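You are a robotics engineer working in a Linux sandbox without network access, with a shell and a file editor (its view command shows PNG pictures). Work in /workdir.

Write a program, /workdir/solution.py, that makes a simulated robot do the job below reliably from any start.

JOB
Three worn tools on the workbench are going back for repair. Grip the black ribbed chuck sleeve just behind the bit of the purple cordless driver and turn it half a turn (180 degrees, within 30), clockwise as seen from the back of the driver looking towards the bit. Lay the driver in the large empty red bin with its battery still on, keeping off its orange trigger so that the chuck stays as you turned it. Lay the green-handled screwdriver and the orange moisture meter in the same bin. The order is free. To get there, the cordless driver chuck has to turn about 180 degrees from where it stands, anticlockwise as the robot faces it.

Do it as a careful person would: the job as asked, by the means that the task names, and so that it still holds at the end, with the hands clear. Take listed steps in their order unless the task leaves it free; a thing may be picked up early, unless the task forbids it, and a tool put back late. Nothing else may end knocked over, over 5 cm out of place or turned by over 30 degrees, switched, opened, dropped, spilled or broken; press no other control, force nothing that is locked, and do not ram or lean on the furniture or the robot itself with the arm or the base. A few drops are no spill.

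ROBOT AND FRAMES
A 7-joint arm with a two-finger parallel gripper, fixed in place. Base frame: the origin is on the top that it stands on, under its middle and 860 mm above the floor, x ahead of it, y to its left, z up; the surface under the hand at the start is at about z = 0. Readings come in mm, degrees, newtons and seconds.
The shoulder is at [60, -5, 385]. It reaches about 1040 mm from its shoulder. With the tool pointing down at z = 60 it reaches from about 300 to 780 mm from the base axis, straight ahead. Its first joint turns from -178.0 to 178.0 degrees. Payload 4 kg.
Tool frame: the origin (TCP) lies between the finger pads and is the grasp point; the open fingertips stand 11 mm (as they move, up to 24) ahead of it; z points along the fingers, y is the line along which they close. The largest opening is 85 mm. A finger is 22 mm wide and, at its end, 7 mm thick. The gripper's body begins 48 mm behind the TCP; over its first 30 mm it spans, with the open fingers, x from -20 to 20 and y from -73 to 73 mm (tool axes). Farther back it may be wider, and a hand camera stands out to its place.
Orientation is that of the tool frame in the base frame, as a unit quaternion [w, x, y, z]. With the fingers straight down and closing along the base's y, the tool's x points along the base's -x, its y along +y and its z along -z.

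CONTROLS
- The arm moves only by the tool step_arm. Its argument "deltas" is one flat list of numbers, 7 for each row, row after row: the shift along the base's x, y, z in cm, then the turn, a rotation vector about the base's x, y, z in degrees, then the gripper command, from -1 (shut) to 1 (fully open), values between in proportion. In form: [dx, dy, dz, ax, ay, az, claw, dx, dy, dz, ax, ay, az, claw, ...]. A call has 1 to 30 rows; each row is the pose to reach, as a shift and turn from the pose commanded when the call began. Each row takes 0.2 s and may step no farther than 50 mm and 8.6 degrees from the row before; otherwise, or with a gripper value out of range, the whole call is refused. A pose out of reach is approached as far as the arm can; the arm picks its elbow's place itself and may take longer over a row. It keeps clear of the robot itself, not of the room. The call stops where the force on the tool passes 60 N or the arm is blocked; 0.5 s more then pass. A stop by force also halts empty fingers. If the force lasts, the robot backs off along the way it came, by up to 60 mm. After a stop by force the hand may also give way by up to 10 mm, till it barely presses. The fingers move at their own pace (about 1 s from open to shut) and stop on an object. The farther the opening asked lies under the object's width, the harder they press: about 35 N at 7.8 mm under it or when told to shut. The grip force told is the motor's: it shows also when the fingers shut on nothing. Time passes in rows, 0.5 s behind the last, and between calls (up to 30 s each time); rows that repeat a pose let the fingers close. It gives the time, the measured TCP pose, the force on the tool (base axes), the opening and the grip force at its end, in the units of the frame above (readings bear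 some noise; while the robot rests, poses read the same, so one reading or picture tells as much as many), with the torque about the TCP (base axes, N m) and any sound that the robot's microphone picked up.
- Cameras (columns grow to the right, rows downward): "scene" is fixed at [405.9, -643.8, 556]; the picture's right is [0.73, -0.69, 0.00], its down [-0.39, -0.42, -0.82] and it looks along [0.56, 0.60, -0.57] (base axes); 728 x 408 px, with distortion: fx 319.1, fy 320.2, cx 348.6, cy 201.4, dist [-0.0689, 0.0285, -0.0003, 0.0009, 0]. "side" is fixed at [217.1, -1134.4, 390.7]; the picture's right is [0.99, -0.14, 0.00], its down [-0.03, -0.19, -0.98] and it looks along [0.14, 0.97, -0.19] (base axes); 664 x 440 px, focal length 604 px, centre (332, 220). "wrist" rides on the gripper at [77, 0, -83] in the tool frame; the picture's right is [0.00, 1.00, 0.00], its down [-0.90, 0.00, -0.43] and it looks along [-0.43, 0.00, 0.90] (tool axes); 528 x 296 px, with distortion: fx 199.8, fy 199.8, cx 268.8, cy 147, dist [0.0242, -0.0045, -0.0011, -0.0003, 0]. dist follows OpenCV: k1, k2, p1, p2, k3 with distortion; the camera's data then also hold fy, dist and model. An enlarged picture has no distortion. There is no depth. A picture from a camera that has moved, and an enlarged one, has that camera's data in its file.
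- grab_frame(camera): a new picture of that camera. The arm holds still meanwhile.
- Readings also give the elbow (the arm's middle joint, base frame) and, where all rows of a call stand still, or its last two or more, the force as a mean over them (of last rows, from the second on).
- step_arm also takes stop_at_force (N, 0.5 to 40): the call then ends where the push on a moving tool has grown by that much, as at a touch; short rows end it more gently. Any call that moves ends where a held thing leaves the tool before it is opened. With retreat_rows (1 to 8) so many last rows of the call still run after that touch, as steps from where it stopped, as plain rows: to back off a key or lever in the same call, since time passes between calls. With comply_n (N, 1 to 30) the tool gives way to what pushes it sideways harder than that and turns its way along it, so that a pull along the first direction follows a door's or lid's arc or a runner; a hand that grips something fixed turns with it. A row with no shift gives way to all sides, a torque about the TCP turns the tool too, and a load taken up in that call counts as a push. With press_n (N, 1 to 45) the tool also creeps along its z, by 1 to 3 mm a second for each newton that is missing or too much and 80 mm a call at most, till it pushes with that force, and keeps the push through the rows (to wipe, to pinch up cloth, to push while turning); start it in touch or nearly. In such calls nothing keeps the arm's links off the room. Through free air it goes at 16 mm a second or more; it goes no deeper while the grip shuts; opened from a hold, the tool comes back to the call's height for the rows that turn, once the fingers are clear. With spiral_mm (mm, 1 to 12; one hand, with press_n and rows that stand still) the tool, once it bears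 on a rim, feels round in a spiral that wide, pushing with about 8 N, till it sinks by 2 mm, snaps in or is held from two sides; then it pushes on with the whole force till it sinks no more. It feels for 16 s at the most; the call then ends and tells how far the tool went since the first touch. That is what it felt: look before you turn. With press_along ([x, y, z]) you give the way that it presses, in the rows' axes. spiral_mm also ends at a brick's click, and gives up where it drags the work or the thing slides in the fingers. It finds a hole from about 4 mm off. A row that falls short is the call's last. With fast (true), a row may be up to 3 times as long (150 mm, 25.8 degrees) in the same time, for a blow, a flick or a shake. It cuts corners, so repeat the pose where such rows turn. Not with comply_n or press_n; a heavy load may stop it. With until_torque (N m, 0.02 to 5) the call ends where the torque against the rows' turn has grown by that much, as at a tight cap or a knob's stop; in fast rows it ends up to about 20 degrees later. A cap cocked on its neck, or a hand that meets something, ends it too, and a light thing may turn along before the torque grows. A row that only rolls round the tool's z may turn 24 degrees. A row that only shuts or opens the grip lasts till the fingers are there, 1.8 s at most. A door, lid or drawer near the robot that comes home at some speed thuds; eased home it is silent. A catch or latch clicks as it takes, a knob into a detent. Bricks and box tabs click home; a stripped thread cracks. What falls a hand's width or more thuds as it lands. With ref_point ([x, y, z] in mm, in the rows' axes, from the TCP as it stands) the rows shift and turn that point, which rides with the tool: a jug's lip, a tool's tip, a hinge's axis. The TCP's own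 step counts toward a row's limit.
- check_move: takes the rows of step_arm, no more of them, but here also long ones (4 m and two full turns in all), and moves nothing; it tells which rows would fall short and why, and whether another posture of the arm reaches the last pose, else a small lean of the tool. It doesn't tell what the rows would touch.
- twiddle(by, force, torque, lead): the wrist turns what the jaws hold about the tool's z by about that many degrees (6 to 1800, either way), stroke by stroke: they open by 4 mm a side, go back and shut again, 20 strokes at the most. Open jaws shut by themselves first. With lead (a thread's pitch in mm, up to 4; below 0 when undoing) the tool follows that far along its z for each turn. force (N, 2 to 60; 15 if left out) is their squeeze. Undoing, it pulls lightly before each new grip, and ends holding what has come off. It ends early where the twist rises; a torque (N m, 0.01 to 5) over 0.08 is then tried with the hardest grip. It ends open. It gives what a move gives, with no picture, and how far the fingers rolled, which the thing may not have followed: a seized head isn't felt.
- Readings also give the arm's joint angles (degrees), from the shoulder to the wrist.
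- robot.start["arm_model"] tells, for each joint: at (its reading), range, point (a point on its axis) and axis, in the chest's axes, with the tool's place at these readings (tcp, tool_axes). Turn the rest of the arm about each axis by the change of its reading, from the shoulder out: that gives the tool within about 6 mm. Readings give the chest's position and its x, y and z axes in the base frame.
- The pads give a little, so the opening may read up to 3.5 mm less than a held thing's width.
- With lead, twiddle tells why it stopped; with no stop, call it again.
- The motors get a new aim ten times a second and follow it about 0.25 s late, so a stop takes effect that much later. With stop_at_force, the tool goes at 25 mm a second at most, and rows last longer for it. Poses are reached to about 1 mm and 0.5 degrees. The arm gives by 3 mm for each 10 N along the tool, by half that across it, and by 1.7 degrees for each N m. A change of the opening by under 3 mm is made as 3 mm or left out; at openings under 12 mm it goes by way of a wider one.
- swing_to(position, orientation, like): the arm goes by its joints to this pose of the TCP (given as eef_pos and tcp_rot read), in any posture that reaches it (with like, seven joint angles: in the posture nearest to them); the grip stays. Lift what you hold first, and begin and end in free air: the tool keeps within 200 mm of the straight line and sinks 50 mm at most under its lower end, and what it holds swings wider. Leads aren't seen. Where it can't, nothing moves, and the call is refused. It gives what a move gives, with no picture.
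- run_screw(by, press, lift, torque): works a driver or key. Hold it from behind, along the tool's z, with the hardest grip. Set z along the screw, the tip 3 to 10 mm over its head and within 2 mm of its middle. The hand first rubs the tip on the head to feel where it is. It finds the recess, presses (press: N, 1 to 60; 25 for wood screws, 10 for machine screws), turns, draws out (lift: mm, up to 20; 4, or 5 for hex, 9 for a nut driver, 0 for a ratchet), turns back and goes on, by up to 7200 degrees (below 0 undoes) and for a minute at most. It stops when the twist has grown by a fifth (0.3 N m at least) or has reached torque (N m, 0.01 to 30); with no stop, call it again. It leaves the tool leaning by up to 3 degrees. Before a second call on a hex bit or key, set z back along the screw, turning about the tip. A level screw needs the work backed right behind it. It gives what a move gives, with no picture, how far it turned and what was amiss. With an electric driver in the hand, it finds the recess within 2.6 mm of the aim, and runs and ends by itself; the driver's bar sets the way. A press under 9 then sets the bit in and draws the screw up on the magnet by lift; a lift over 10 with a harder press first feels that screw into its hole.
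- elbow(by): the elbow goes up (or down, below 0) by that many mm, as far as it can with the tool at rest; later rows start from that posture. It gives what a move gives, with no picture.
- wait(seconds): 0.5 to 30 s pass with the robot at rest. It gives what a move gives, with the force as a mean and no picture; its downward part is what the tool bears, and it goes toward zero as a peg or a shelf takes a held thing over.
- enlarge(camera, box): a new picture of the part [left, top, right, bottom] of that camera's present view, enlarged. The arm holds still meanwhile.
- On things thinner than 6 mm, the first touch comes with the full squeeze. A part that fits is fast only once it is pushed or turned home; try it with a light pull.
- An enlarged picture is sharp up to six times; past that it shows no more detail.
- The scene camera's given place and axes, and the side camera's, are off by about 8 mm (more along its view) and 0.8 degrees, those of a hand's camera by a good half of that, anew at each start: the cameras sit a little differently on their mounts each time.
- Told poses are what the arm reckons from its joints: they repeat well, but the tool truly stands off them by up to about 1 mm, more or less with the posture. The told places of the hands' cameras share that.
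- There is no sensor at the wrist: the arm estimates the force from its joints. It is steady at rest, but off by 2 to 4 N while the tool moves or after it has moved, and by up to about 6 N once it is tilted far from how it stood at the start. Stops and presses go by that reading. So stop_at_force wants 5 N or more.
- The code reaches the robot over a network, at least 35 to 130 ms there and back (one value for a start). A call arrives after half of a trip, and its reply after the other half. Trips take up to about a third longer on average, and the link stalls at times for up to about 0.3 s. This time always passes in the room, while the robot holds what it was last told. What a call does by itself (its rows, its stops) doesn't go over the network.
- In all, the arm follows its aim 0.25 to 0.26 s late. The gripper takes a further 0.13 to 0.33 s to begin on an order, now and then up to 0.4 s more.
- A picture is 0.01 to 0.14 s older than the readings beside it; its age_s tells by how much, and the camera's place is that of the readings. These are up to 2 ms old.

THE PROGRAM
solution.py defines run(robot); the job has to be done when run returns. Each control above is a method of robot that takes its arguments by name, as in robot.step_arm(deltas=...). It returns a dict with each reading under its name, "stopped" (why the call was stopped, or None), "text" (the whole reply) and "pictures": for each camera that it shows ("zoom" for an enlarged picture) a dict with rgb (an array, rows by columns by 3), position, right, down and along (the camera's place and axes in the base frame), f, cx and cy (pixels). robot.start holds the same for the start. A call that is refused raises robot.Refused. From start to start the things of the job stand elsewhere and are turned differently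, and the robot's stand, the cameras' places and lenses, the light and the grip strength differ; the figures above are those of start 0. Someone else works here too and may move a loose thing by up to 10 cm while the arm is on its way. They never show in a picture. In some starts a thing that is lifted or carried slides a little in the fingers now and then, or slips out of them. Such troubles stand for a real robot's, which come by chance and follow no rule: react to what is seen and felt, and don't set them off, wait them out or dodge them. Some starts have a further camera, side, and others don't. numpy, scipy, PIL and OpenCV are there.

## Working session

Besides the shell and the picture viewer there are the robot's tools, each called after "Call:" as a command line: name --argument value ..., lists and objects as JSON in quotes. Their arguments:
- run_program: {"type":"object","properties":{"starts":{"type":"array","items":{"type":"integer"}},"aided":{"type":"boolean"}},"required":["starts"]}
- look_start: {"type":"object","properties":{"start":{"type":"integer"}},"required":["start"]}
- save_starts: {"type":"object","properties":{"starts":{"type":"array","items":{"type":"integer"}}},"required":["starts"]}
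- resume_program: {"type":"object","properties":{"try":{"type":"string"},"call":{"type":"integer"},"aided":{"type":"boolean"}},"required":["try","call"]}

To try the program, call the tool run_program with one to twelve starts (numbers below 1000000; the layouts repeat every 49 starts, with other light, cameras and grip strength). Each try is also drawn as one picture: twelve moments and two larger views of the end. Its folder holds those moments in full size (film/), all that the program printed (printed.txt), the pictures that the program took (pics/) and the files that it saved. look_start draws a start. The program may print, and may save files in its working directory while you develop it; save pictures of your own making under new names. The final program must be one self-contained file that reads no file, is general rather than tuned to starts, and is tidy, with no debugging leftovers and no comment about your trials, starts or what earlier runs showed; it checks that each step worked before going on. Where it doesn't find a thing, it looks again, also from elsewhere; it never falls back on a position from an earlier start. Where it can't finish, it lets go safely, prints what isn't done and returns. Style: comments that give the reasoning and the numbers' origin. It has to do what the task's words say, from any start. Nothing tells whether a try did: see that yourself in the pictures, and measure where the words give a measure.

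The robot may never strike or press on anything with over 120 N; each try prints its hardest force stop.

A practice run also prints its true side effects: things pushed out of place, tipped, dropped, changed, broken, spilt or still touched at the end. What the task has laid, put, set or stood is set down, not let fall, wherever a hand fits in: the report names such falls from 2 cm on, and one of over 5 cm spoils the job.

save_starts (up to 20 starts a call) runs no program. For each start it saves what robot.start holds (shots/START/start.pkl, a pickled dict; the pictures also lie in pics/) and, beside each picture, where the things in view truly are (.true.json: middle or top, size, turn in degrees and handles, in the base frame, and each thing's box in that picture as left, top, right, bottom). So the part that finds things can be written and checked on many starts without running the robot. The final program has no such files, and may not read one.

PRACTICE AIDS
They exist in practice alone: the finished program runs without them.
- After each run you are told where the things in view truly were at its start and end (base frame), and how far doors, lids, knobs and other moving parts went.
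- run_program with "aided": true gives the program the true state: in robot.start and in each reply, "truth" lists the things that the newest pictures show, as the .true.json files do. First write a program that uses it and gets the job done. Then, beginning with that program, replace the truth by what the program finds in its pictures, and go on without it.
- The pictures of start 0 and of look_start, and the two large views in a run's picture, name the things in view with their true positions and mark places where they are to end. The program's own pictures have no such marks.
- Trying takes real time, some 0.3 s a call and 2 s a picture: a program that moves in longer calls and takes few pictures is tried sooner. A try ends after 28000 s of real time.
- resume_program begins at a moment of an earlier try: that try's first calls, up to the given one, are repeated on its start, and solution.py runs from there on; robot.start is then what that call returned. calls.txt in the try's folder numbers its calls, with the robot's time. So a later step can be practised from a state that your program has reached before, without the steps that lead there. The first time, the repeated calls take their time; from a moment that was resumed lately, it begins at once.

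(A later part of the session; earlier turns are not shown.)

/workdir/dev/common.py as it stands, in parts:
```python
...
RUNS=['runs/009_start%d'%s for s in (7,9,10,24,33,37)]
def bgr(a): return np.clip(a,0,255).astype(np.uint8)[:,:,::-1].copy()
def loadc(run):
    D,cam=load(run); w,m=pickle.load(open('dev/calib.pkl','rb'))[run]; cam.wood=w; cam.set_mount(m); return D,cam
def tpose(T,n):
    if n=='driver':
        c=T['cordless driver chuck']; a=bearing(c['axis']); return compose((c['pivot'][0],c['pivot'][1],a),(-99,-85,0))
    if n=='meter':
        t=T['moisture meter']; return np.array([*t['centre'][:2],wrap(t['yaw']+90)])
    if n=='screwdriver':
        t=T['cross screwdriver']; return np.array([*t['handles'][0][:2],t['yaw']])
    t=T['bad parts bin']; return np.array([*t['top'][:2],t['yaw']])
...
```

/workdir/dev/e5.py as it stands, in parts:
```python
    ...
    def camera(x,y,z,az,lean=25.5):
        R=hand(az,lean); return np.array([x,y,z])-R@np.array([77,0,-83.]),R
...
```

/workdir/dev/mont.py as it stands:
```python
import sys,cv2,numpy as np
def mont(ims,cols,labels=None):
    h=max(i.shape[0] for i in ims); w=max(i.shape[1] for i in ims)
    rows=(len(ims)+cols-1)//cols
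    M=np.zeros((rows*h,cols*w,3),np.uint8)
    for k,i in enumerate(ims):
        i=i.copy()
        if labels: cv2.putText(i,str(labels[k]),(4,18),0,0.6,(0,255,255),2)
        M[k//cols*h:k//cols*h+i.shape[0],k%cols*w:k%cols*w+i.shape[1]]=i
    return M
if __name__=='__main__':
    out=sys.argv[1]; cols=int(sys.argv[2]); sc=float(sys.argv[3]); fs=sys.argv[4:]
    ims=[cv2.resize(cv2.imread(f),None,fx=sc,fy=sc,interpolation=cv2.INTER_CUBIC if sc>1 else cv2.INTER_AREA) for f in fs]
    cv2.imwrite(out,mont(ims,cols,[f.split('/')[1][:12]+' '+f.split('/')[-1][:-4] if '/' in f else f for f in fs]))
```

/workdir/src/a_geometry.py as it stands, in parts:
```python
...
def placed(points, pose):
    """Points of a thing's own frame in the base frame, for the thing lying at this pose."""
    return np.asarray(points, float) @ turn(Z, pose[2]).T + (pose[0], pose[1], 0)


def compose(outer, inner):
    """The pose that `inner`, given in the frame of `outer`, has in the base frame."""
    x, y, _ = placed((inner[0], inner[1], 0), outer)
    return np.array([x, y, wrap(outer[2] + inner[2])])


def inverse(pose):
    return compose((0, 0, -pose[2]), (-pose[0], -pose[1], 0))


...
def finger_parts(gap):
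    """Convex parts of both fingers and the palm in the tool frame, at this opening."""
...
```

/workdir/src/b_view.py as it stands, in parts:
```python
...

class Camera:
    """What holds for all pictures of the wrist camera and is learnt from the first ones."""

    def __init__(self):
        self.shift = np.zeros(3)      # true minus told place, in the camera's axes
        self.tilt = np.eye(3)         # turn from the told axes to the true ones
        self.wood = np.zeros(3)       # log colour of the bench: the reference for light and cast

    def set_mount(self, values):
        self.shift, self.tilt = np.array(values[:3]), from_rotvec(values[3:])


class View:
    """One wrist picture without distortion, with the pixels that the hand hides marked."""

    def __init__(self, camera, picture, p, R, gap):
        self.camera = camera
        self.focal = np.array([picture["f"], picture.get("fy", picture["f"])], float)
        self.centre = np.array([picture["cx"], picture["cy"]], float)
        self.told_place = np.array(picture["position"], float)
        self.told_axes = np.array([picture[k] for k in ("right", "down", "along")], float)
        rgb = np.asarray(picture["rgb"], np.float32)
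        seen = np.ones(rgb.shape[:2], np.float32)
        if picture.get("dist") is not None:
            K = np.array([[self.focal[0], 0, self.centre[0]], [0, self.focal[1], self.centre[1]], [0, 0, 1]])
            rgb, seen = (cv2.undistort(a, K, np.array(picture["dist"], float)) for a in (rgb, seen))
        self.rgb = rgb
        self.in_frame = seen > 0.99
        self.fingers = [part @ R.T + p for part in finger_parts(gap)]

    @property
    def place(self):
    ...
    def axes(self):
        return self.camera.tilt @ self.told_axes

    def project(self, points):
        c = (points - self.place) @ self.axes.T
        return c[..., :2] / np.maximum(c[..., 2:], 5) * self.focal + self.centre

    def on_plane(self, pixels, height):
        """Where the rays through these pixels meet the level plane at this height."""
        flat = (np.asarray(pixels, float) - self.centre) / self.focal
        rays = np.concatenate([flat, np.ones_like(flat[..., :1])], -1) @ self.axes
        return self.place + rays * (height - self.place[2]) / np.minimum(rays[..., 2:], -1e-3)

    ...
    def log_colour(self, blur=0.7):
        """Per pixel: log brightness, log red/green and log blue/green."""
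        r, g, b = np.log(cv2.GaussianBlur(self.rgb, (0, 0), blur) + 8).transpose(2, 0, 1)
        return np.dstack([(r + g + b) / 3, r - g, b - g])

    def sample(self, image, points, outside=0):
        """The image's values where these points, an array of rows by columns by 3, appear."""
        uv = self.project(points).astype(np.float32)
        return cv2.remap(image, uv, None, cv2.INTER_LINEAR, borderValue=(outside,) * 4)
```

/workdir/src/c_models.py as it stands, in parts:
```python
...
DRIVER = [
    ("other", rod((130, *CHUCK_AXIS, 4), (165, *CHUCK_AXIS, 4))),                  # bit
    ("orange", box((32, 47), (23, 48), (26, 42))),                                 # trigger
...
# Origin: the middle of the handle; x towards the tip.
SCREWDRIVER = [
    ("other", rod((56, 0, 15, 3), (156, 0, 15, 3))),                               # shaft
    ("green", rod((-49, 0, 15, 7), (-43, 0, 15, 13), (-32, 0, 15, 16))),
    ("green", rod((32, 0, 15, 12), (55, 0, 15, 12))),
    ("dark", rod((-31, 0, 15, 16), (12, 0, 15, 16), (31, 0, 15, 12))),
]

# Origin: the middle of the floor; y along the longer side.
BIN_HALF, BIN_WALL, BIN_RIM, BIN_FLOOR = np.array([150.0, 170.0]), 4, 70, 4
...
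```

View /workdir/dev/m1.png

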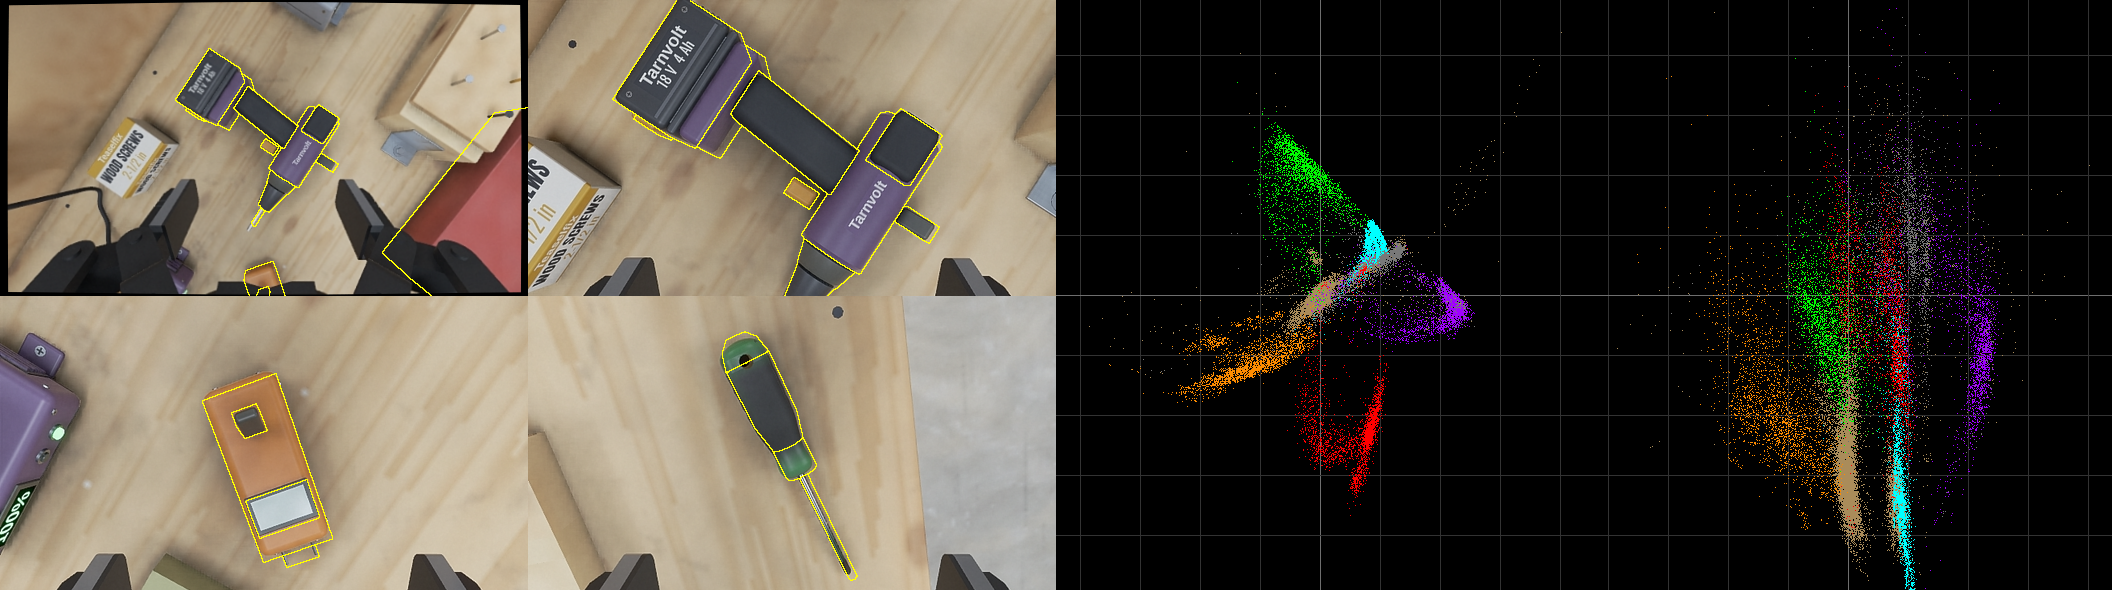

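```bash
cd /workdir && python3 - <<'E'
s=open('src/b_view.py').read()
i=s.index('class View'); 
s=s[:i]+'''def ramp(value, low, high):
    """0 up to low, 1 from high on."""
    return np.clip((value - low) / (high - low), 0, 1)


'''+s[i:]
s=s.replace('''        self.fingers = [part @ R.T + p for part in finger_parts(gap)]
''','''        self.fingers = [part @ R.T + p for part in finger_parts(gap)]
        self._votes = None
''')
s=s.replace('''    def sample(self''','''    def votes(self):
        """For each of COLOURS, an image from -1 (surely not) to 1 (surely); 0 where hidden.

        The limits lie halfway between the colours' clusters, measured against the bench's wood."""
        if self._votes is None:
            light, red, blue = (self.log_colour() - self.camera.wood).transpose(2, 0, 1)
            cool = 0.88 * blue - 0.48 * red       # along the line from wood (0) to grey (0.25)
            rosy = 0.88 * red + 0.48 * blue       # across it
            grey = ramp(cool, 0.06, 0.18) * ramp(-abs(rosy), -0.17, -0.07)
            share = {
                "other": np.full(light.shape, 0.5),
                "orange": ramp(-cool, 0.08, 0.22) * ramp(-blue, 0, 0.1) * ramp(red, 0, 0.08),
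                "red": ramp(red, 0.14, 0.32) * ramp(blue, -0.12, -0.04) * ramp(-blue, -0.34, -0.26),
                "purple": ramp(rosy, 0.07, 0.17) * ramp(cool, 0.1, 0.26),
                "green": ramp(-rosy, 0.12, 0.26) * ramp(-blue, -0.25, -0.12),
                "dark": grey * ramp(-light, 0.1, 0.4),
                "grey": grey,
            }
            usable = self.usable()
            self._votes = np.array([(2 * share[c] - 1) * usable for c in COLOURS], np.float32), usable
        return self._votes

    def sample(self''')
s=s.replace('''class Camera:''','''COLOURS = ("other", "orange", "red", "purple", "green", "dark", "grey")


class Camera:''')
open('src/b_view.py','w').write(s)
E
cat > src/d_fit.py <<'E'
KEY_COLOUR = {"driver": "purple", "meter": "orange", "screwdriver": "green", "bin": "red"}


# ------------------------------------------------------------------------------------------
# Finding a thing: draw its model into the picture and count the pixels whose colour agrees.
# ------------------------------------------------------------------------------------------

def draw(view, name, pose, height):
    """The model's colour index + 1 per pixel, the window of the picture that this covers, and
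    the share of the model that lies within the frame."""
    model = MODELS[name]
    uv = view.project(placed(np.vstack([part for _, part in model]), pose) + height * Z)
    size = view.rgb.shape[1::-1]
    low = np.clip(np.floor(uv.min(0)), 0, size).astype(int)
    high = np.clip(np.ceil(uv.max(0)) + 1, 0, size).astype(int)
    label = np.zeros((high - low)[::-1], np.uint8)
    if label.size:
        fine = np.round((np.clip(uv, -3000, 3000) - low) * 16).astype(np.int32)
        first = 0
        for colour, part in model:
            hull = cv2.convexHull(fine[first:first + len(part)])
            cv2.fillConvexPoly(label, hull, COLOURS.index(colour) + 1, shift=4)
            first += len(part)
    return label, np.s_[low[1]:high[1], low[0]:high[0]], np.mean(np.all((uv > 0) & (uv < size), 1))


def tally(view, name, pose, height=0):
    """Per colour of the model: the sum of the votes and the pixels seen; and the share seen."""
    label, window, framed = draw(view, name, pose, height)
    votes, usable = view.votes()
    sums, counts = np.zeros((2, len(COLOURS)))
    if label.size == 0:
        return sums, counts, 0.0
    drawn = cv2.countNonZero(label)
    label *= usable[window]
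    for colour in {c for c, _ in MODELS[name]} - {"other"}:
        k = COLOURS.index(colour)
        mask = cv2.compare(label, k + 1, cv2.CMP_EQ)
        counts[k] = cv2.countNonZero(mask)
        sums[k] = cv2.mean(votes[k][window], mask)[0] * counts[k]
    return sums, counts, framed * cv2.countNonZero(label) / max(drawn, 1)


def agreement(views, name, pose, height=0):
    """The votes summed over the pictures."""
    return sum(tally(view, name, pose, height)[0].sum() for view in views)


def refine(views, name, pose, step=6.0, finest=0.35, height=0):
    """Climb to the best pose nearby, halving the step whenever no neighbour is better."""
    pose, best = np.array(pose, float), agreement(views, name, pose, height)
    moves = np.vstack([np.eye(3), -np.eye(3)]) * (1, 1, 0.7)      # 0.7 degrees are 1 mm at 80 mm
    while step >= finest:
        improved = False
        for move in moves:
            trial = compose(pose, move * step)
            score = agreement(views, name, trial, height)
            if score > best:
                pose, best, improved = trial, score, True
        if not improved:
            step /= 2
    return pose


def quality(views, name, pose, height=0):
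    """How well the worst of the model's colours agrees (-1 to 1), how well all of them do,
    and the largest share of the thing that one picture shows."""
    results = [tally(view, name, pose, height) for view in views]
    sums, counts = (sum(r[k] for r in results) for k in (0, 1))
    large = counts > 0.1 * counts.sum()
    if not large.any():
        return -1.0, -1.0, 0.0
    return (sums[large] / counts[large]).min(), sums.sum() / counts.sum(), max(r[2] for r in results)


def guesses(view, name, height=0):
    """Rough poses that put a part of the key colour on a blob of that colour, best first."""
    key = KEY_COLOUR[name]
    mask = (view.votes()[0][COLOURS.index(key)] > 0).astype(np.uint8)
    count, _, stats, middles = cv2.connectedComponentsWithStats(mask)
    least = {"driver": 600, "meter": 1200, "screwdriver": 60, "bin": 15000}[name]      # mm2
    anchors = [(part.min(0) + part.max(0)) / 2 for colour, part in MODELS[name] if colour == key]
    found = []
    for k in np.argsort(-stats[1:count, cv2.CC_STAT_AREA])[:8] + 1:
        spot = view.on_plane(middles[k], height + anchors[0][2])
        depth = (spot - view.place) @ view.axes[2]
        if stats[k, cv2.CC_STAT_AREA] * (depth / view.focal[0]) ** 2 < least or radius(spot) > 1200:
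            continue
        poses = [compose((spot[0], spot[1], yaw), (-a[0], -a[1], 0))
                 for a in anchors for yaw in range(0, 360, 15)]
        scores = [agreement([view], name, pose, height) for pose in poses]
        found += [poses[i] for i in np.argsort(scores)[-2:]]
    return found


def find(views, name, height=0, near=None, least_seen=0.6):
    """The pose of the thing in these pictures, or None.  With `near`, that pose is tried first."""
    def sound(pose):
        showing = [view for view in views if tally(view, name, pose, height)[2] > 0.3]
        if not showing:
            return -1.0, pose
        pose = refine(showing, name, pose, 3.0, height=height)
        worst, overall, seen = quality(showing, name, pose, height)
        return (overall if worst > WORST_COLOUR and seen > least_seen else -1.0), pose

    if near is not None:
        score, pose = sound(near)
        if score > SURE:
            return pose
    rough = []
    for view in views:
        for pose in guesses(view, name, height):
            pose = refine([view], name, pose, 12.0, 3.0, height)
            worst, overall, seen = quality([view], name, pose, height)
            rough.append((overall * min(seen, 0.8) + min(worst, 0), pose))
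    rough.sort(key=lambda item: -item[0])
    score, pose = max((sound(pose) for _, pose in rough[:4]), key=lambda item: item[0], default=(-1, None))
    return pose if score > LIKELY else None


WORST_COLOUR, LIKELY, SURE = 0.0, 0.4, 0.6
E
cat >> src/a_geometry.py <<'E'


SHOULDER = np.array([60.0, 0, 385])


def radius(p):
    """Level distance from the arm's first axis."""
    return np.hypot(p[0] - SHOULDER[0], p[1] - SHOULDER[1])
E
cat > dev/p8.py <<'E'
exec(open('dev/common.py').read())
TN=dict(bin='bad parts bin',meter='moisture meter',screwdriver='cross screwdriver',driver='cordless driver')
def err(n,p,T):
    if p is None: return None
    e=compose(inverse(tpose(T,n)),p)
    if n=='bin': e[2]=(e[2]+90)%180-90
    return e.round(1)
for run in RUNS:
    D,cam=loadc(run); V=[d['v'] for d in D if d['tag']=='survey']; T=[d for d in D if d['tag']=='survey'][-1]['T']; print(run)
    for n in TN:
        t=time.time(); p=find(V,n); t=time.time()-t
        s='  %-11s %s q%s %.1fs'%(n,err(n,p,T),None if p is None else np.round(quality(V,n,p),2),t)
        for d in D:
            if d['tag'] in (TN[n],TN[n]+' zoom') or (d['tag']=='hover '+TN[n] and abs(d['eef'][2]-72)<2):
                p=find([d['v']],n,least_seen=0.4); s+=' | %s q%s'%(err(n,p,d['T']),None if p is None else np.round(quality([d['v']],n,p),2))
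        print(s)
E
python3 dev/p8.py
```

```text
runs/009_start7
  bin         [-1.4  2.8  0.3] q[0.9  0.9  0.74] 0.2s | [-0.6 -2.7  0.6] q[0.89 0.89 0.95] | None qNone
  meter       [0.  1.3 0. ] q[0.   0.41 1.  ] 0.3s | [ 0.1  0.3 -0. ] q[0.19 0.47 1.  ] | [-0.8  0.8 -0. ] q[0.34 0.53 1.  ] | [-1.9  0.9 -0.2] q[0.15 0.43 1.  ]
  screwdriver [ 4.7  0.2 -0.7] q[0.38 0.41 1.  ] 0.5s | [ 4.8 -0.8 -1.2] q[0.57 0.57 1.  ] | [ 4.8 -0.2 -1.5] q[0.61 0.65 1.  ] | [ 5.4 -0.5 -1.2] q[0.43 0.49 0.99]
  driver      [-0.  -3.7  0. ] q[0.32 0.44 1.  ] 0.6s | [ 0.7 -1.3  0.2] q[0.55 0.59 1.  ] | [ 1.4 -0.6  0. ] q[0.58 0.62 0.76]
runs/009_start9
  bin         [1.8 1.5 0.5] q[0.85 0.85 0.96] 0.4s | [ 2.7 -2.1 -0.5] q[0.92 0.92 0.92] | None qNone
  meter       None qNone 0.3s | [-3.5  0.6 -0.2] q[0.38 0.49 1.  ] | [-3.2  0.5 -0.5] q[0.61 0.64 1.  ]
  screwdriver None qNone 0.5s | [ 0.3 -0.8  0.5] q[0.57 0.59 1.  ] | [-1.1 -2.1  0.5] q[0.65 0.66 1.  ] | [-4.  -0.7 -0.3] q[0.59 0.64 0.89]
  driver      [-0.  -3.1  0.5] q[0.38 0.49 1.  ] 0.6s | [ 0.5 -1.   0.3] q[0.52 0.58 1.  ] | [ 1.1 -0.4  0. ] q[0.58 0.63 0.75]
runs/009_start10
  bin         [ 2.7 -2.1  0.2] q[0.89 0.89 0.65] 0.4s | [ 0.5  2.  -0. ] q[0.91 0.91 0.99] | [-0.2  2.2  0.2] q[0.95 0.95 0.49]
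  meter       None qNone 0.3s | [-2.9  0.5  1.3] q[0.47 0.45 1.  ] | [-2.5  0.3  0.2] q[0.56 0.57 1.  ] | [-1.1  0.5  0.2] q[0.48 0.55 1.  ]
  screwdriver None qNone 0.3s | [ 4.3 -0.5 -1.6] q[0.47 0.58 1.  ] | [ 3.8  0.2 -1.6] q[0.54 0.65 1.  ] | [ 12.1  -0.4 179.5] q[0.45 0.52 0.9 ]
  driver      None qNone 0.5s | [-0.2 -0.3  0.3] q[0.47 0.53 1.  ] | [-0.1 -0.2 -0.3] q[0.56 0.6  0.76]
runs/009_start24
  bin         [-2.2  8.8  0.8] q[0.9  0.9  0.61] 0.3s | [-2.8  0.8 -0.3] q[0.93 0.93 0.92] | None qNone
  meter       [-0.8 -1.6 -0.5] q[0.27 0.53 1.  ] 0.3s | [-1.7 -1.1 -0.7] q[0.13 0.61 1.  ] | [-1.6 -0.8 -0.5] q[0.33 0.7  1.  ]
  screwdriver None qNone 0.3s | [-1.6  0.6  2.3] q[0.42 0.45 1.  ] | [-1.   0.5  1. ] q[0.56 0.61 1.  ]
  driver      None qNone 0.5s | [-0.3 -1.7  0.2] q[0.46 0.53 1.  ] | [ 0.3 -1.9  0. ] q[0.55 0.6  0.76]
runs/009_start33
  bin         [-2.2  0.4 -0.2] q[0.92 0.92 0.96] 0.3s | [ 0.6  0.1 -0.2] q[0.95 0.95 0.95] | None qNone
  meter       None qNone 0.2s | None qNone | None qNone | [-1.  -1.7 -0.7] q[0.21 0.52 1.  ]
  screwdriver [ 3.1 -1.1  1.4] q[0.4  0.41 1.  ] 0.5s | [ 2.7 -0.7  1.1] q[0.6  0.61 1.  ] | [ 1.9 -1.6  0.8] q[0.67 0.68 1.  ] | [-1.7 -1.3 -0.5] q[0.62 0.68 0.9 ]
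  driver      [-1.5 -2.6  0. ] q[0.31 0.43 1.  ] 0.6s | [0.1 1.1 0.5] q[0.54 0.59 1.  ] | [-0.3  1.5  0. ] q[0.59 0.63 0.76]
runs/009_start37
  bin         [-0.5 -1.5  0.2] q[0.92 0.92 0.99] 0.3s | [1.9 0.6 0.8] q[0.95 0.95 0.93] | None qNone
  meter       [-2.  -0.7 -0.7] q[0.35 0.46 1.  ] 0.3s | [-2.2  0.1  0.1] q[0.63 0.62 1.  ] | [-2.   0.1  0.1] q[0.77 0.71 1.  ] | [-1.4 -0.8  0.4] q[0.23 0.66 1.  ]
  screwdriver None qNone 0.3s | [ 2.3 -1.3 -0.3] q[0.39 0.52 1.  ] | [ 3.4 -1.5 -0.6] q[0.43 0.6  1.  ] | [ 3.9 -0.9 -1.6] q[0.44 0.49 0.98]
  driver      None qNone 0.5s | [ 0.1 -0.9  0.5] q[0.5  0.55 1.  ] | [ 0.1 -0.6 -0. ] q[0.57 0.61 0.76]
```

```bash
cd /workdir && cat > dev/p9.py <<'E'
exec(open('dev/common.py').read())
TN=dict(bin='bad parts bin',meter='moisture meter',screwdriver='cross screwdriver',driver='cordless driver')
PAL=np.array([(0,0,0),(0,140,255),(0,0,255),(255,0,160),(0,255,0),(110,110,110),(130,130,0)],float)
def votim(v):
    p=(v.votes()[0]+1)/2; p[0]=0
    return (np.einsum('khw,kc->hwc',p,PAL)*v.votes()[1][...,None]).clip(0,255).astype(np.uint8)
def crop(v,n,pose,S=200):
    c=v.project(placed((20,0,20),pose)); w=(170 if n=='driver' else 100)*v.focal[0]/((placed((20,0,20),pose)-v.place)@v.axes[2]); s=S/2/w
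    M=np.array([[s,0,S/2-s*c[0]],[0,s,S/2-s*c[1]]])
    return np.vstack([cv2.warpAffine(a,M,(S,S)) for a in (bgr(v.rgb),votim(v))])
if __name__=='__main__':
  ims=[]
  for run in RUNS[2],RUNS[4],RUNS[5]:
    D,cam=loadc(run); V=[d for d in D if d['tag']=='survey']; T=V[-1]['T']
    for n in ('driver','meter','screwdriver'):
        V.sort(key=lambda d:-tally(d['v'],n,tpose(T,n))[2]); ims.append(crop(V[0]['v'],n,tpose(T,n)))
        for d in D:
            if d['tag']==TN[n]: ims.append(crop(d['v'],n,tpose(d['T'],n)))
        d=[d for d in D if d['tag'] in('hover '+TN[n],TN[n]+' zoom')][-1]; ims.append(crop(d['v'],n,tpose(d['T'],n)))
  cv2.imwrite('dev/m1.png',mont(ims,9))
E
python3 dev/p9.py
```

```text
(no output)
```

View /workdir/dev/m1.png

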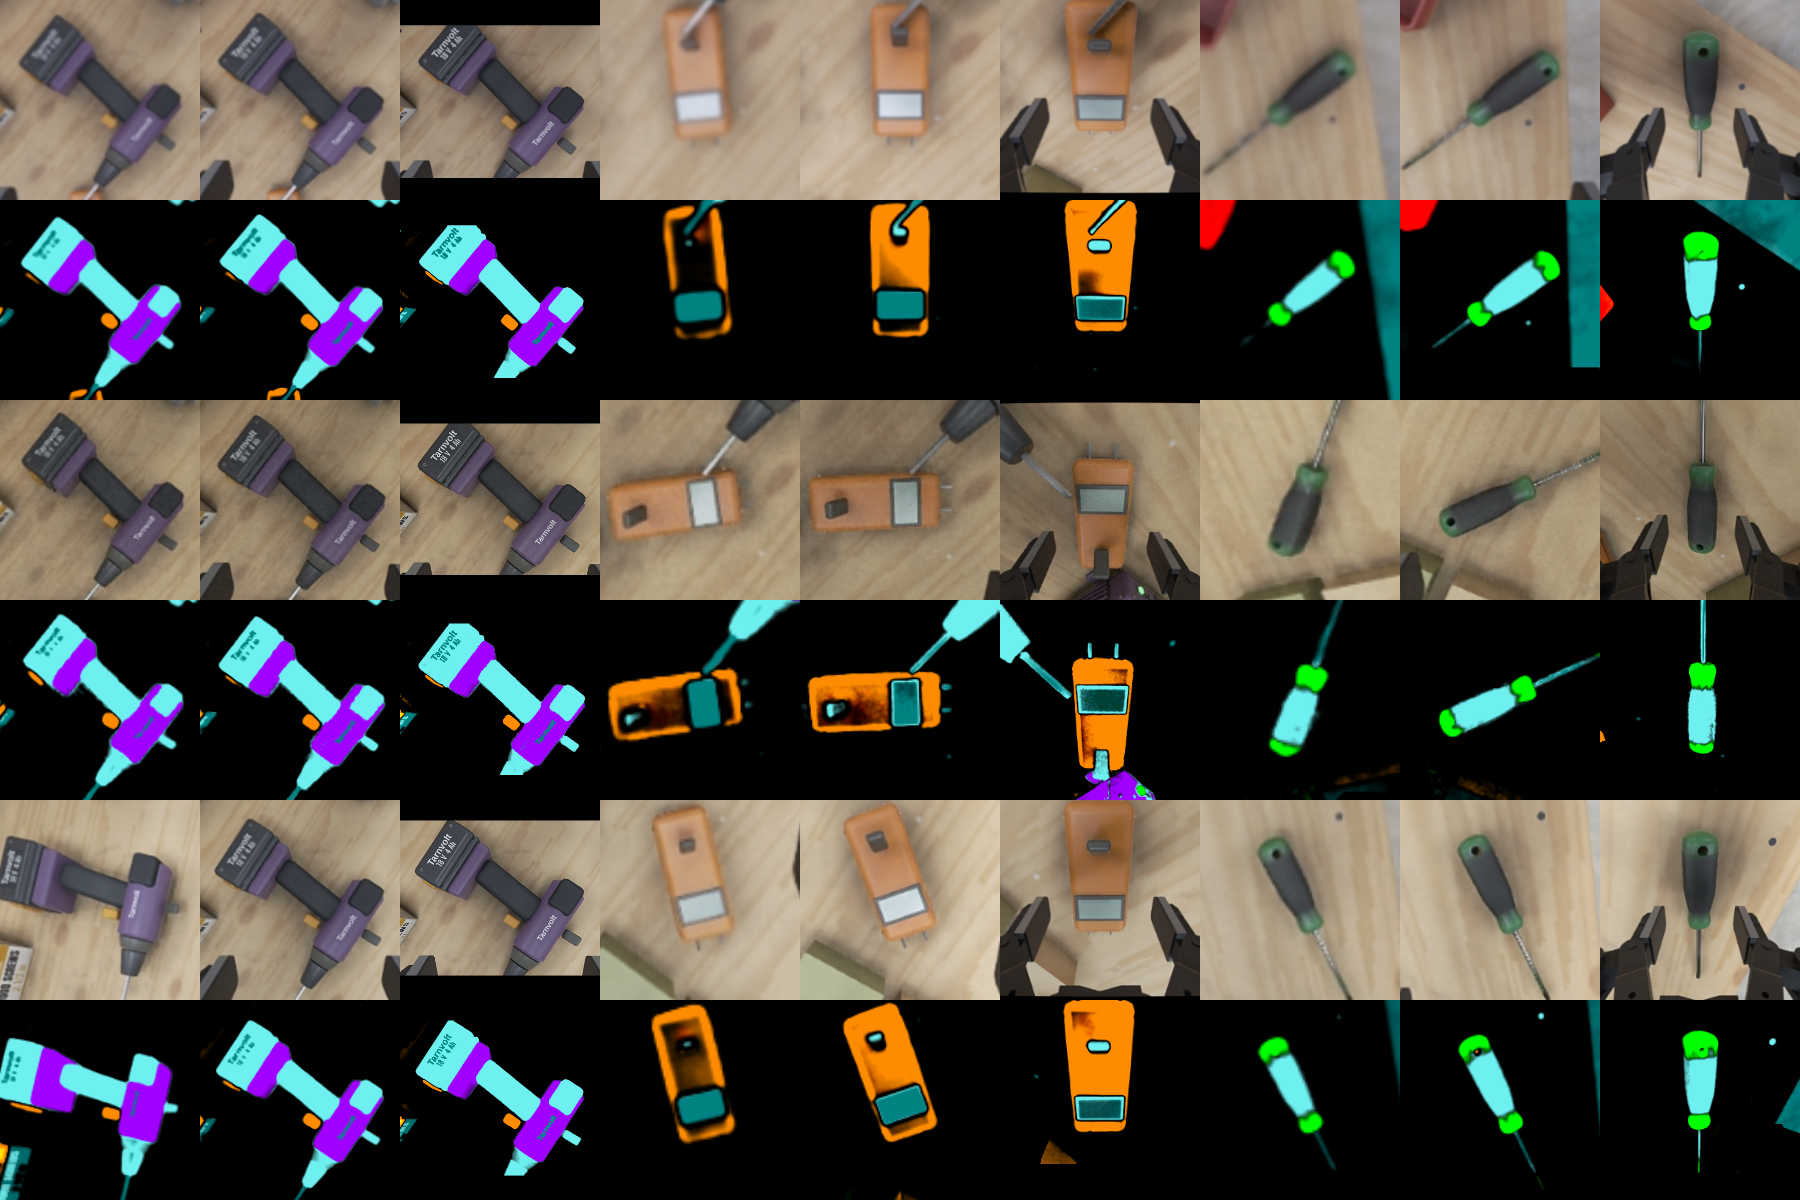

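```bash
cd /workdir && python3 - <<'E'
s=open('src/b_view.py').read()
i=s.index('            share = {'); j=s.index('            usable = self.usable()')
s=s[:i]+'''            dark = grey * ramp(-light, 0.1, 0.4)
            green = ramp(-rosy, 0.09, 0.21) * ramp(-blue, -0.27, -0.15)
            warm = ramp(-blue - 0.3 * red, -0.11, -0.05)      # parts orange from red, even in a glare
            share = {
                "other": np.full(light.shape, 0.5),
                "orange": ramp(red + 0.2 * blue, 0.045, 0.11) * warm,
                "red": ramp(red, 0.12, 0.3) * (1 - warm) * ramp(-blue, -0.34, -0.26),
                "purple": ramp(rosy, 0.06, 0.16) * ramp(cool, 0.08, 0.24),
                "green": green * ramp(-light, -0.05, 0.15),
                "dark": dark,
                "dark or green": np.minimum(dark + green, 1) * ramp(-light, 0.05, 0.3),
                "grey": grey,
            }
'''+s[j:]
s=s.replace('"green", "dark", "grey")','"green", "dark", "dark or green", "grey")')
s=s.replace('''            self._votes = np.array([(2 * share[c] - 1) * usable for c in COLOURS], np.float32), usable
''','''            self._votes = np.array([cv2.GaussianBlur(2 * share[c] - 1, (0, 0), 0.8) * usable
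                                    for c in COLOURS], np.float32), usable
''')
open('src/b_view.py','w').write(s)
s=open('src/c_models.py').read()
i=s.index('SCREWDRIVER = ['); j=s.index('# Origin: the middle of the floor')
s=s[:i]+'''SCREWDRIVER = [
    ("grey", rod((56, 0, 15, 3), (156, 0, 15, 3))),                                # shaft
    ("green", rod((-49, 0, 15, 7), (-44, 0, 15, 13), (-40, 0, 15, 14))),
    ("green", rod((40, 0, 15, 12), (56, 0, 15, 12))),
    ("dark or green", rod((-39, 0, 15, 14), (-30, 0, 15, 16), (12, 0, 15, 16), (39, 0, 15, 11))),
]

'''+s[j:]
open('src/c_models.py','w').write(s)
s=open('src/d_fit.py').read()
s=s.replace('''            cv2.fillConvexPoly(label, hull,''','''            hull -= 6 * np.sign(hull - hull.mean(0)).astype(np.int32)      # filling overshoots by that
            cv2.fillConvexPoly(label, hull,''').replace('0.0, 0.4, 0.6','-0.1, 0.3, 0.55')
open('src/d_fit.py','w').write(s)
E
python3 dev/p8.py
```

```text
runs/009_start7
  bin         [-1.4  3.5  0.9] q[0.9  0.9  0.74] 0.3s | [-0.6 -2.1  0.9] q[0.93 0.93 0.96] | [-0.2 -3.7  0.9] q[0.95 0.95 0.48]
  meter       [-0.6  0.9 -0.2] q[0.05 0.61 1.  ] 0.4s | [-0.4  0.4 -0.3] q[0.22 0.67 1.  ] | [-0.9  1.1  0.3] q[0.35 0.73 1.  ] | [-1.4  1.  -0. ] q[0.17 0.63 1.  ]
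  screwdriver [ 683.2 -279.7    3.7] q[0.07 0.54 1.  ] 0.6s | None qNone | [  9.1   0.1 179.5] q[0.61 0.58 0.91] | [ 2.7 -0.5 -0.7] q[0.49 0.68 0.99]
  driver      [-1.  -4.1  0. ] q[0.35 0.46 1.  ] 0.7s | [ 0.7 -1.6  0. ] q[0.56 0.6  1.  ] | [ 1.5 -0.5  0. ] q[0.59 0.62 0.76]
runs/009_start9
  bin         [1.8 1.7 0. ] q[0.86 0.86 0.96] 0.3s | [ 1.8 -1.  -0.3] q[0.95 0.95 0.93] | None qNone
  meter       [-2.1  0.5 -0.3] q[0.23 0.62 1.  ] 0.3s | [-3.2  0.7 -0.5] q[0.42 0.69 1.  ] | [-2.5  0.4  0.2] q[0.64 0.78 1.  ]
  screwdriver [-712.2 -420.3   87.3] q[-0.02  0.78  1.  ] 0.7s | [   5.8   -1.8 -180. ] q[0.58 0.57 0.87] | [  5.3  -1.2 179.2] q[0.56 0.63 0.87] | [-4.5 -1.3  0. ] q[0.02 0.63 0.9 ]
  driver      [-1.2 -2.7 -0. ] q[0.4 0.5 1. ] 0.8s | [ 1.4 -0.  -0.3] q[0.54 0.59 1.  ] | [ 1.2 -0.2 -0. ] q[0.6  0.63 0.74]
runs/009_start10
  bin         [ 1.8 -1.  -0.1] q[0.91 0.91 0.65] 0.5s | [1.2 1.  0.2] q[0.94 0.94 0.86] | [0.5 1.2 0.2] q[0.97 0.97 0.49]
  meter       [-2.3 -0.3  0.5] q[0.47 0.58 1.  ] 0.4s | [-2.3  0.1  0.2] q[0.73 0.76 1.  ] | [-2.1 -0.   0.2] q[0.87 0.81 1.  ] | [-1.4  0.4 -0.1] q[0.51 0.75 1.  ]
  screwdriver [  8.8  -1.2 177.9] q[0.38 0.52 1.  ] 0.4s | [  7.1   0.9 178.2] q[0.51 0.65 1.  ] | [  7.7   1.2 176.3] q[0.55 0.68 0.91] | [ 4.6  0.2 -0.3] q[0.51 0.68 0.99]
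  driver      [-1.8 -4.6  0. ] q[0.29 0.42 1.  ] 0.7s | [-0.4 -0.3 -0.3] q[0.5  0.54 1.  ] | [-0.6 -0.1  0. ] q[0.56 0.6  0.76]
runs/009_start24
  bin         [ 14.1  -8.4 -87.7] q[0.72 0.72 0.73] 0.3s | [-2.9 -0.4  0.2] q[0.96 0.96 0.92] | None qNone
  meter       [-0.8 -1.9  0.1] q[0.37 0.64 1.  ] 0.5s | [-1.9 -1.8 -0.4] q[0.18 0.7  1.  ] | [-1.7 -0.9 -0.7] q[0.37 0.75 1.  ]
  screwdriver [-343.5   -5.6  152.1] q[0.63 0.5  0.73] 0.6s | None qNone | [   6.8    0.9 -178.8] q[0.54 0.63 0.91]
  driver      [-1.6 -3.8  0.3] q[0.27 0.4  1.  ] 0.8s | [ 0.4 -0.5 -0. ] q[0.49 0.56 1.  ] | [ 0.2 -1.2  0.2] q[0.56 0.62 0.76]
runs/009_start33
  bin         [-1.7 -0.7 -0.2] q[0.92 0.92 0.96] 0.3s | [-0.5 -0.4 -0.2] q[0.97 0.97 0.95] | None qNone
  meter       [-1.  -0.3 -0.1] q[0.36 0.66 1.  ] 0.3s | [ 0.  -0.7 -0.9] q[0.57 0.74 1.  ] | [ 0.1 -0.7 -0.7] q[0.74 0.8  1.  ] | [-0.7 -1.6 -0.9] q[0.22 0.69 1.  ]
  screwdriver [-634.1 -155.6 -111.3] q[0.18 0.57 1.  ] 0.6s | [   7.8   -1.  -178.3] q[0.6  0.58 0.87] | [   7.5   -1.  -178.6] q[0.57 0.61 0.88] | [-2.2 -1.7 -0.2] q[0.25 0.73 0.9 ]
  driver      [-1.5 -1.3 -0. ] q[0.34 0.46 1.  ] 0.8s | [-0.3  0.4  0.3] q[0.54 0.59 1.  ] | [-0.1  1.2 -0.3] q[0.59 0.63 0.76]
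runs/009_start37
  bin         [1.4 0.5 0.2] q[0.91 0.91 0.99] 0.3s | [1.8 0.7 0.5] q[0.97 0.97 0.93] | None qNone
  meter       [-1.7 -0.5 -0.4] q[0.43 0.63 1.  ] 0.4s | [-1.9 -0.6 -0.4] q[0.71 0.8  1.  ] | [-1.4  0.3  0.1] q[0.89 0.85 1.  ] | [-1.6 -0.5  0.4] q[0.27 0.79 1.  ]
  screwdriver [ 335.6 -633.   -28. ] q[0.37 0.54 1.  ] 0.6s | None qNone | [  9.1  -1.  179.4] q[0.48 0.53 0.91] | [ 2.3 -0.6 -0.6] q[0.47 0.66 0.98]
  driver      [-2.1 -4.3  0.5] q[0.26 0.39 1.  ] 0.7s | [-0.1 -1.   0. ] q[0.52 0.56 1.  ] | [ 0.2 -0.5 -0.3] q[0.58 0.62 0.76]
```

```bash
cd /workdir && python3 - <<'E'
s=open('src/b_view.py').read()
s=s.replace('''                "grey": grey,
''','''                "grey": grey,
                "steel": 0.5 + 0.5 * ramp(cv2.morphologyEx(grey, cv2.MORPH_TOPHAT, np.ones((17, 17))), 0.1, 0.6),
''').replace('"dark or green", "grey")','"dark or green", "grey", "steel")')
open('src/b_view.py','w').write(s)
s=open('src/c_models.py').read()
s=s.replace('("grey", rod((56','("steel", rod((56').replace('("other", rod((130','("steel", rod((130')
open('src/c_models.py','w').write(s)
s=open('src/d_fit.py').read()
i=s.index('def quality'); j=s.index('def guesses')
s=s[:i]+'''def spill(view, name, pose, height):
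    """The sum of votes for the thing's main colour just outside its outline, and their count."""
    label, window, _ = draw(view, name, pose, height)
    votes, usable = view.votes()
    inside = np.zeros(usable.shape, np.uint8)
    inside[window] = label > 0
    pixel = np.linalg.norm(view.place - (pose[0], pose[1], height)) / view.focal[0]
    away = cv2.distanceTransform(1 - inside, cv2.DIST_L2, 3) * pixel
    ring = (away > 5) & (away < 15) & usable
    return votes[COLOURS.index(MAIN_COLOUR[name])][ring].sum(), ring.sum()


def quality(views, name, pose, height=0):
    """How well the thing is there, from -1 to 1, and the largest share of it that a picture shows.

    All colours together must agree, the key colour must be among them, and the outline must not
    run through something larger of the same colour."""
    results = [tally(view, name, pose, height) for view in views]
    sums, counts = (sum(r[k] for r in results) for k in (0, 1))
    key = COLOURS.index(KEY_COLOUR[name])
    if counts[key] < 10:
        return -1.0, 0.0
    outside, ring = np.sum([spill(view, name, pose, height) for view in views], 0)
    score = min(sums.sum() / counts.sum(), sums[key] / counts[key] + 0.4, -outside / max(ring, 1) + 0.1)
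    return score, max(r[2] for r in results)


'''+s[j:]
i=s.index('def find(')
s=s[:i]+'''def find(views, name, height=0, near=None, least_seen=0.6):
    """The pose of the thing in these pictures, or None.  With `near`, that pose is tried first."""
    def settle(rough, twins):
        showing = [view for view in views if tally(view, name, rough, height)[2] > 0.3]
        if not showing:
            return -1.0, rough
        poses = [refine(showing, name, compose(rough, twin), 3.0, height=height) for twin in twins]
        pose = max(poses, key=lambda trial: agreement(showing, name, trial, height))
        score, seen = quality(showing, name, pose, height)
        return (score if seen > least_seen else -1.0), pose

    if near is not None:
        score, pose = settle(near, TWINS[name][:1])
        if score > SURE:
            return pose
    rough = []
    for view in views:
        for pose in guesses(view, name, height):
            pose = refine([view], name, pose, 12.0, 3.0, height)
            score, seen = quality([view], name, pose, height)
            rough.append((score * min(seen, 0.8), pose))
    rough.sort(key=lambda item: -item[0])
    score, pose = max((settle(pose, TWINS[name]) for _, pose in rough[:3]),
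                      key=lambda item: item[0], default=(-1, None))
    return pose if score > LIKELY else None


LIKELY, SURE = 0.3, 0.5
'''
s=s.replace('''"bin": "red"}
''','''"bin": "red"}
MAIN_COLOUR = dict(KEY_COLOUR, screwdriver="dark or green")
# Poses in which a thing looks much the same: end for end, or the bin with its sides swapped.
TWINS = {"driver": [(0, 0, 0)], "meter": [(0, 0, 0), (-10, 0, 180)],
         "screwdriver": [(0, 0, 0), (7, 0, 180)], "bin": [(0, 0, 0), (0, 0, 90)]}
''',1)
open('src/d_fit.py','w').write(s)
E
python3 dev/p8.py
```

```text
runs/009_start7
  bin         [-1.4  3.5  0.9] q[0.9  0.74] 0.4s | [-0.6 -2.1  0.9] q[0.93 0.96] | [-0.2 -3.7  0.9] q[0.95 0.48]
  meter       [-0.6  0.9 -0.2] q[0.61 1.  ] 0.5s | [-0.4  0.4 -0.3] q[0.67 1.  ] | [-0.9  1.1  0.3] q[0.73 1.  ] | [-1.4  1.  -0. ] q[0.63 1.  ]
  screwdriver [ 1.8 -0.4 -1.8] q[0.58 1.  ] 0.8s | [ 0.5 -0.3 -1.2] q[0.67 1.  ] | [ 0.6  0.3 -1.2] q[0.72 1.  ] | [ 2.7 -0.8 -0.5] q[0.74 0.99]
  driver      [-0.2 -4.8  0. ] q[0.46 1.  ] 0.9s | [ 0.7 -1.6  0. ] q[0.6 1. ] | [ 1.2 -0.3 -0.3] q[0.61 0.76]
runs/009_start9
  bin         [1.8 1.7 0. ] q[0.86 0.96] 0.5s | [ 1.8 -1.  -0.3] q[0.95 0.93] | None qNone
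  meter       [-2.1  0.5 -0.3] q[0.62 1.  ] 0.4s | [-3.2  0.7 -0.5] q[0.69 1.  ] | [-2.5  0.4  0.2] q[0.78 1.  ]
  screwdriver [-2.8 -1.3  0. ] q[0.56 1.  ] 1.0s | [-2.  -1.8  0.5] q[0.62 1.  ] | [-2.5 -1.6  0. ] q[0.71 1.  ] | [-4.5  0.2 -1.1] q[0.74 0.9 ]
  driver      [-1.2 -2.7 -0. ] q[0.5 1. ] 0.9s | [ 1.4 -0.  -0.3] q[0.59 1.  ] | [ 1.2 -0.2 -0. ] q[0.63 0.74]
runs/009_start10
  bin         [ 1.8 -1.  -0.1] q[0.91 0.65] 0.6s | [1.2 1.  0.2] q[0.94 0.86] | [0.5 1.2 0.2] q[0.97 0.49]
  meter       [-2.3 -0.3  0.5] q[0.58 1.  ] 0.6s | [-2.3  0.1  0.2] q[0.76 1.  ] | [-2.1 -0.   0.2] q[0.81 1.  ] | [-1.4  0.4 -0.1] q[0.75 1.  ]
  screwdriver [ 1.2 -0.8 -2.6] q[0.46 1.  ] 0.5s | [ 1.9  0.1 -1.1] q[0.61 1.  ] | [ 0.8  0.5 -1.6] q[0.7 1. ] | [3.5 0.2 0. ] q[0.73 0.99]
  driver      [-1.8 -4.6  0. ] q[0.43 1.  ] 0.8s | [-0.  -1.  -0.3] q[0.54 1.  ] | [-0.6 -0.1  0. ] q[0.6  0.76]
runs/009_start24
  bin         [-2.9  8.7  0.2] q[0.9  0.61] 0.5s | [-2.9 -0.4  0.2] q[0.96 0.92] | None qNone
  meter       [-0.8 -1.9  0.1] q[0.64 1.  ] 0.6s | [-1.9 -1.8 -0.4] q[0.7 1. ] | [-1.7 -0.9 -0.7] q[0.75 1.  ]
  screwdriver [-1.5  1.9  0.7] q[0.43 1.  ] 0.7s | [-1.9  1.4  0.5] q[0.6 1. ] | [-2.1  0.7  0.7] q[0.72 1.  ]
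  driver      [-2.  -4.5  0.5] q[0.4 1. ] 1.0s | [-0.8 -1.7  0. ] q[0.55 1.  ] | [ 0.2 -1.2  0.2] q[0.62 0.76]
runs/009_start33
  bin         [-1.7 -0.7 -0.2] q[0.92 0.96] 0.5s | [-0.5 -0.4 -0.2] q[0.97 0.95] | None qNone
  meter       [-1.  -0.3 -0.1] q[0.66 1.  ] 0.4s | [ 0.  -0.7 -0.9] q[0.74 1.  ] | [ 0.1 -0.7 -0.7] q[0.8 1. ] | [-0.7 -1.6 -0.9] q[0.69 1.  ]
  screwdriver [-0.9 -0.8  0.6] q[0.58 1.  ] 0.9s | [ 0.3 -0.8  0.3] q[0.68 1.  ] | [ 0.1 -1.4  0.3] q[0.72 1.  ] | [-2.2 -1.7 -0.5] q[0.8 0.9]
  driver      [-1.5 -1.3 -0. ] q[0.46 1.  ] 0.9s | [-0.3  0.4  0.3] q[0.59 1.  ] | [-0.1  1.2 -0.3] q[0.63 0.76]
runs/009_start37
  bin         [1.4 0.5 0.2] q[0.91 0.99] 0.5s | [1.8 0.7 0.5] q[0.97 0.93] | None qNone
  meter       [-1.7 -0.5 -0.4] q[0.63 1.  ] 0.6s | [-1.9 -0.6 -0.4] q[0.8 1. ] | [-1.4  0.3  0.1] q[0.85 1.  ] | [-1.6 -0.5  0.4] q[0.79 1.  ]
  screwdriver [ 1.1 -1.1 -1.1] q[0.45 1.  ] 0.8s | [ 0.8 -0.9 -0.1] q[0.58 1.  ] | [ 0.3 -1.7 -0.1] q[0.65 1.  ] | [ 2.3 -0.5 -1.1] q[0.7  0.98]
  driver      [-2.1 -4.3  0.5] q[0.39 1.  ] 0.9s | [-0.1 -1.   0. ] q[0.56 1.  ] | [ 0.2 -0.5 -0.3] q[0.62 0.76]
```

```bash
cd /workdir && cat > dev/h1.py <<'E'
exec(open('dev/common.py').read())
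CELL=4
def sweep(V,lo,hi,win=5):
    gx,gy=np.meshgrid(np.arange(lo[0],hi[0],CELL),np.arange(lo[1],hi[1],CELL))
    F=[]
    for v in V:
        L=(v.log_colour(0.9)-v.camera.wood).astype(np.float32); u=v.usable().astype(np.float32)
        low=cv2.GaussianBlur(L[...,0]*u,(0,0),40)/(cv2.GaussianBlur(u,(0,0),40)+1e-6)
        F.append(np.dstack([L[...,0],L[...,1]*1.5,L[...,2]*1.5,u]))
    hs=np.r_[0:64:8,64:140:10,150:330:25]
    cost=np.zeros((len(hs),)+gx.shape,np.float32); cnt=np.zeros_like(cost)
    for k,h in enumerate(hs):
        S=[v.sample(f,np.dstack([gx,gy,gx*0+h])) for v,f in zip(V,F)]
        tot=0;n=0
        for a,b in itertools.combinations(S,2):
            ok=((a[...,3]>.99)&(b[...,3]>.99)).astype(np.float32)
            if not ok.any(): continue
            d=(a-b)[...,:3]*ok[...,None]
            w=cv2.blur(ok,(win,win))+1e-6
            d[...,0]-=0.85*cv2.blur(d[...,0],(win,win))/w*ok
            e=cv2.blur(np.minimum(abs(d).sum(2),0.3),(win,win))/w
            ok=ok*(w>0.6)
            tot=tot+np.minimum(e,0.12)*ok; n=n+ok
        cost[k]=np.where(n>0,tot/np.maximum(n,1),np.nan); cnt[k]=n
    return gx,gy,hs,cost,cnt
if __name__=='__main__':
  ims=[]
  for run in RUNS[2],RUNS[4],RUNS[5]:
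    D,cam=loadc(run); V=[d['v'] for d in D if d['tag'] in('survey','first','bad parts bin','cordless driver','moisture meter','cross screwdriver')]
    t=time.time(); gx,gy,hs,cost,cnt=sweep(V,(100,-250),(1100,750)); print(time.time()-t)
    c=np.where(np.isnan(cost),0.2,cost)+0.02/np.maximum(cnt,1)+hs[:,None,None]*0.00003
    H=hs[c.argmin(0)]
    col=np.nanmedian([np.where(v.sample(v.usable().astype(np.float32),np.dstack([gx,gy,H]))[...,None]>.99,v.sample(v.rgb,np.dstack([gx,gy,H])),np.nan) for v in V],0)
    f=lambda a: cv2.resize(a[::-1],None,fx=2,fy=2,interpolation=0)
    ims+=[f(bgr(np.nan_to_num(col))),f(cv2.applyColorMap((H*2).clip(0,255).astype(np.uint8),cv2.COLORMAP_TURBO)),f(cv2.applyColorMap((c.min(0)*2000).clip(0,255).astype(np.uint8),cv2.COLORMAP_TURBO)),f(cv2.applyColorMap((c[0]*2000).clip(0,255).astype(np.uint8),cv2.COLORMAP_TURBO))]
  cv2.imwrite('dev/m1.png',mont(ims,4))
E
python3 dev/h1.py 2>&1 | grep -v -i warn
```

```text
  col=np.nanmedian([np.where(v.sample(v.usable().astype(np.float32),np.dstack([gx,gy,H]))[...,None]>.99,v.sample(v.rgb,np.dstack([gx,gy,H])),np.nan) for v in V],0)
3.917602777481079
3.8050413131713867
3.7434732913970947
```

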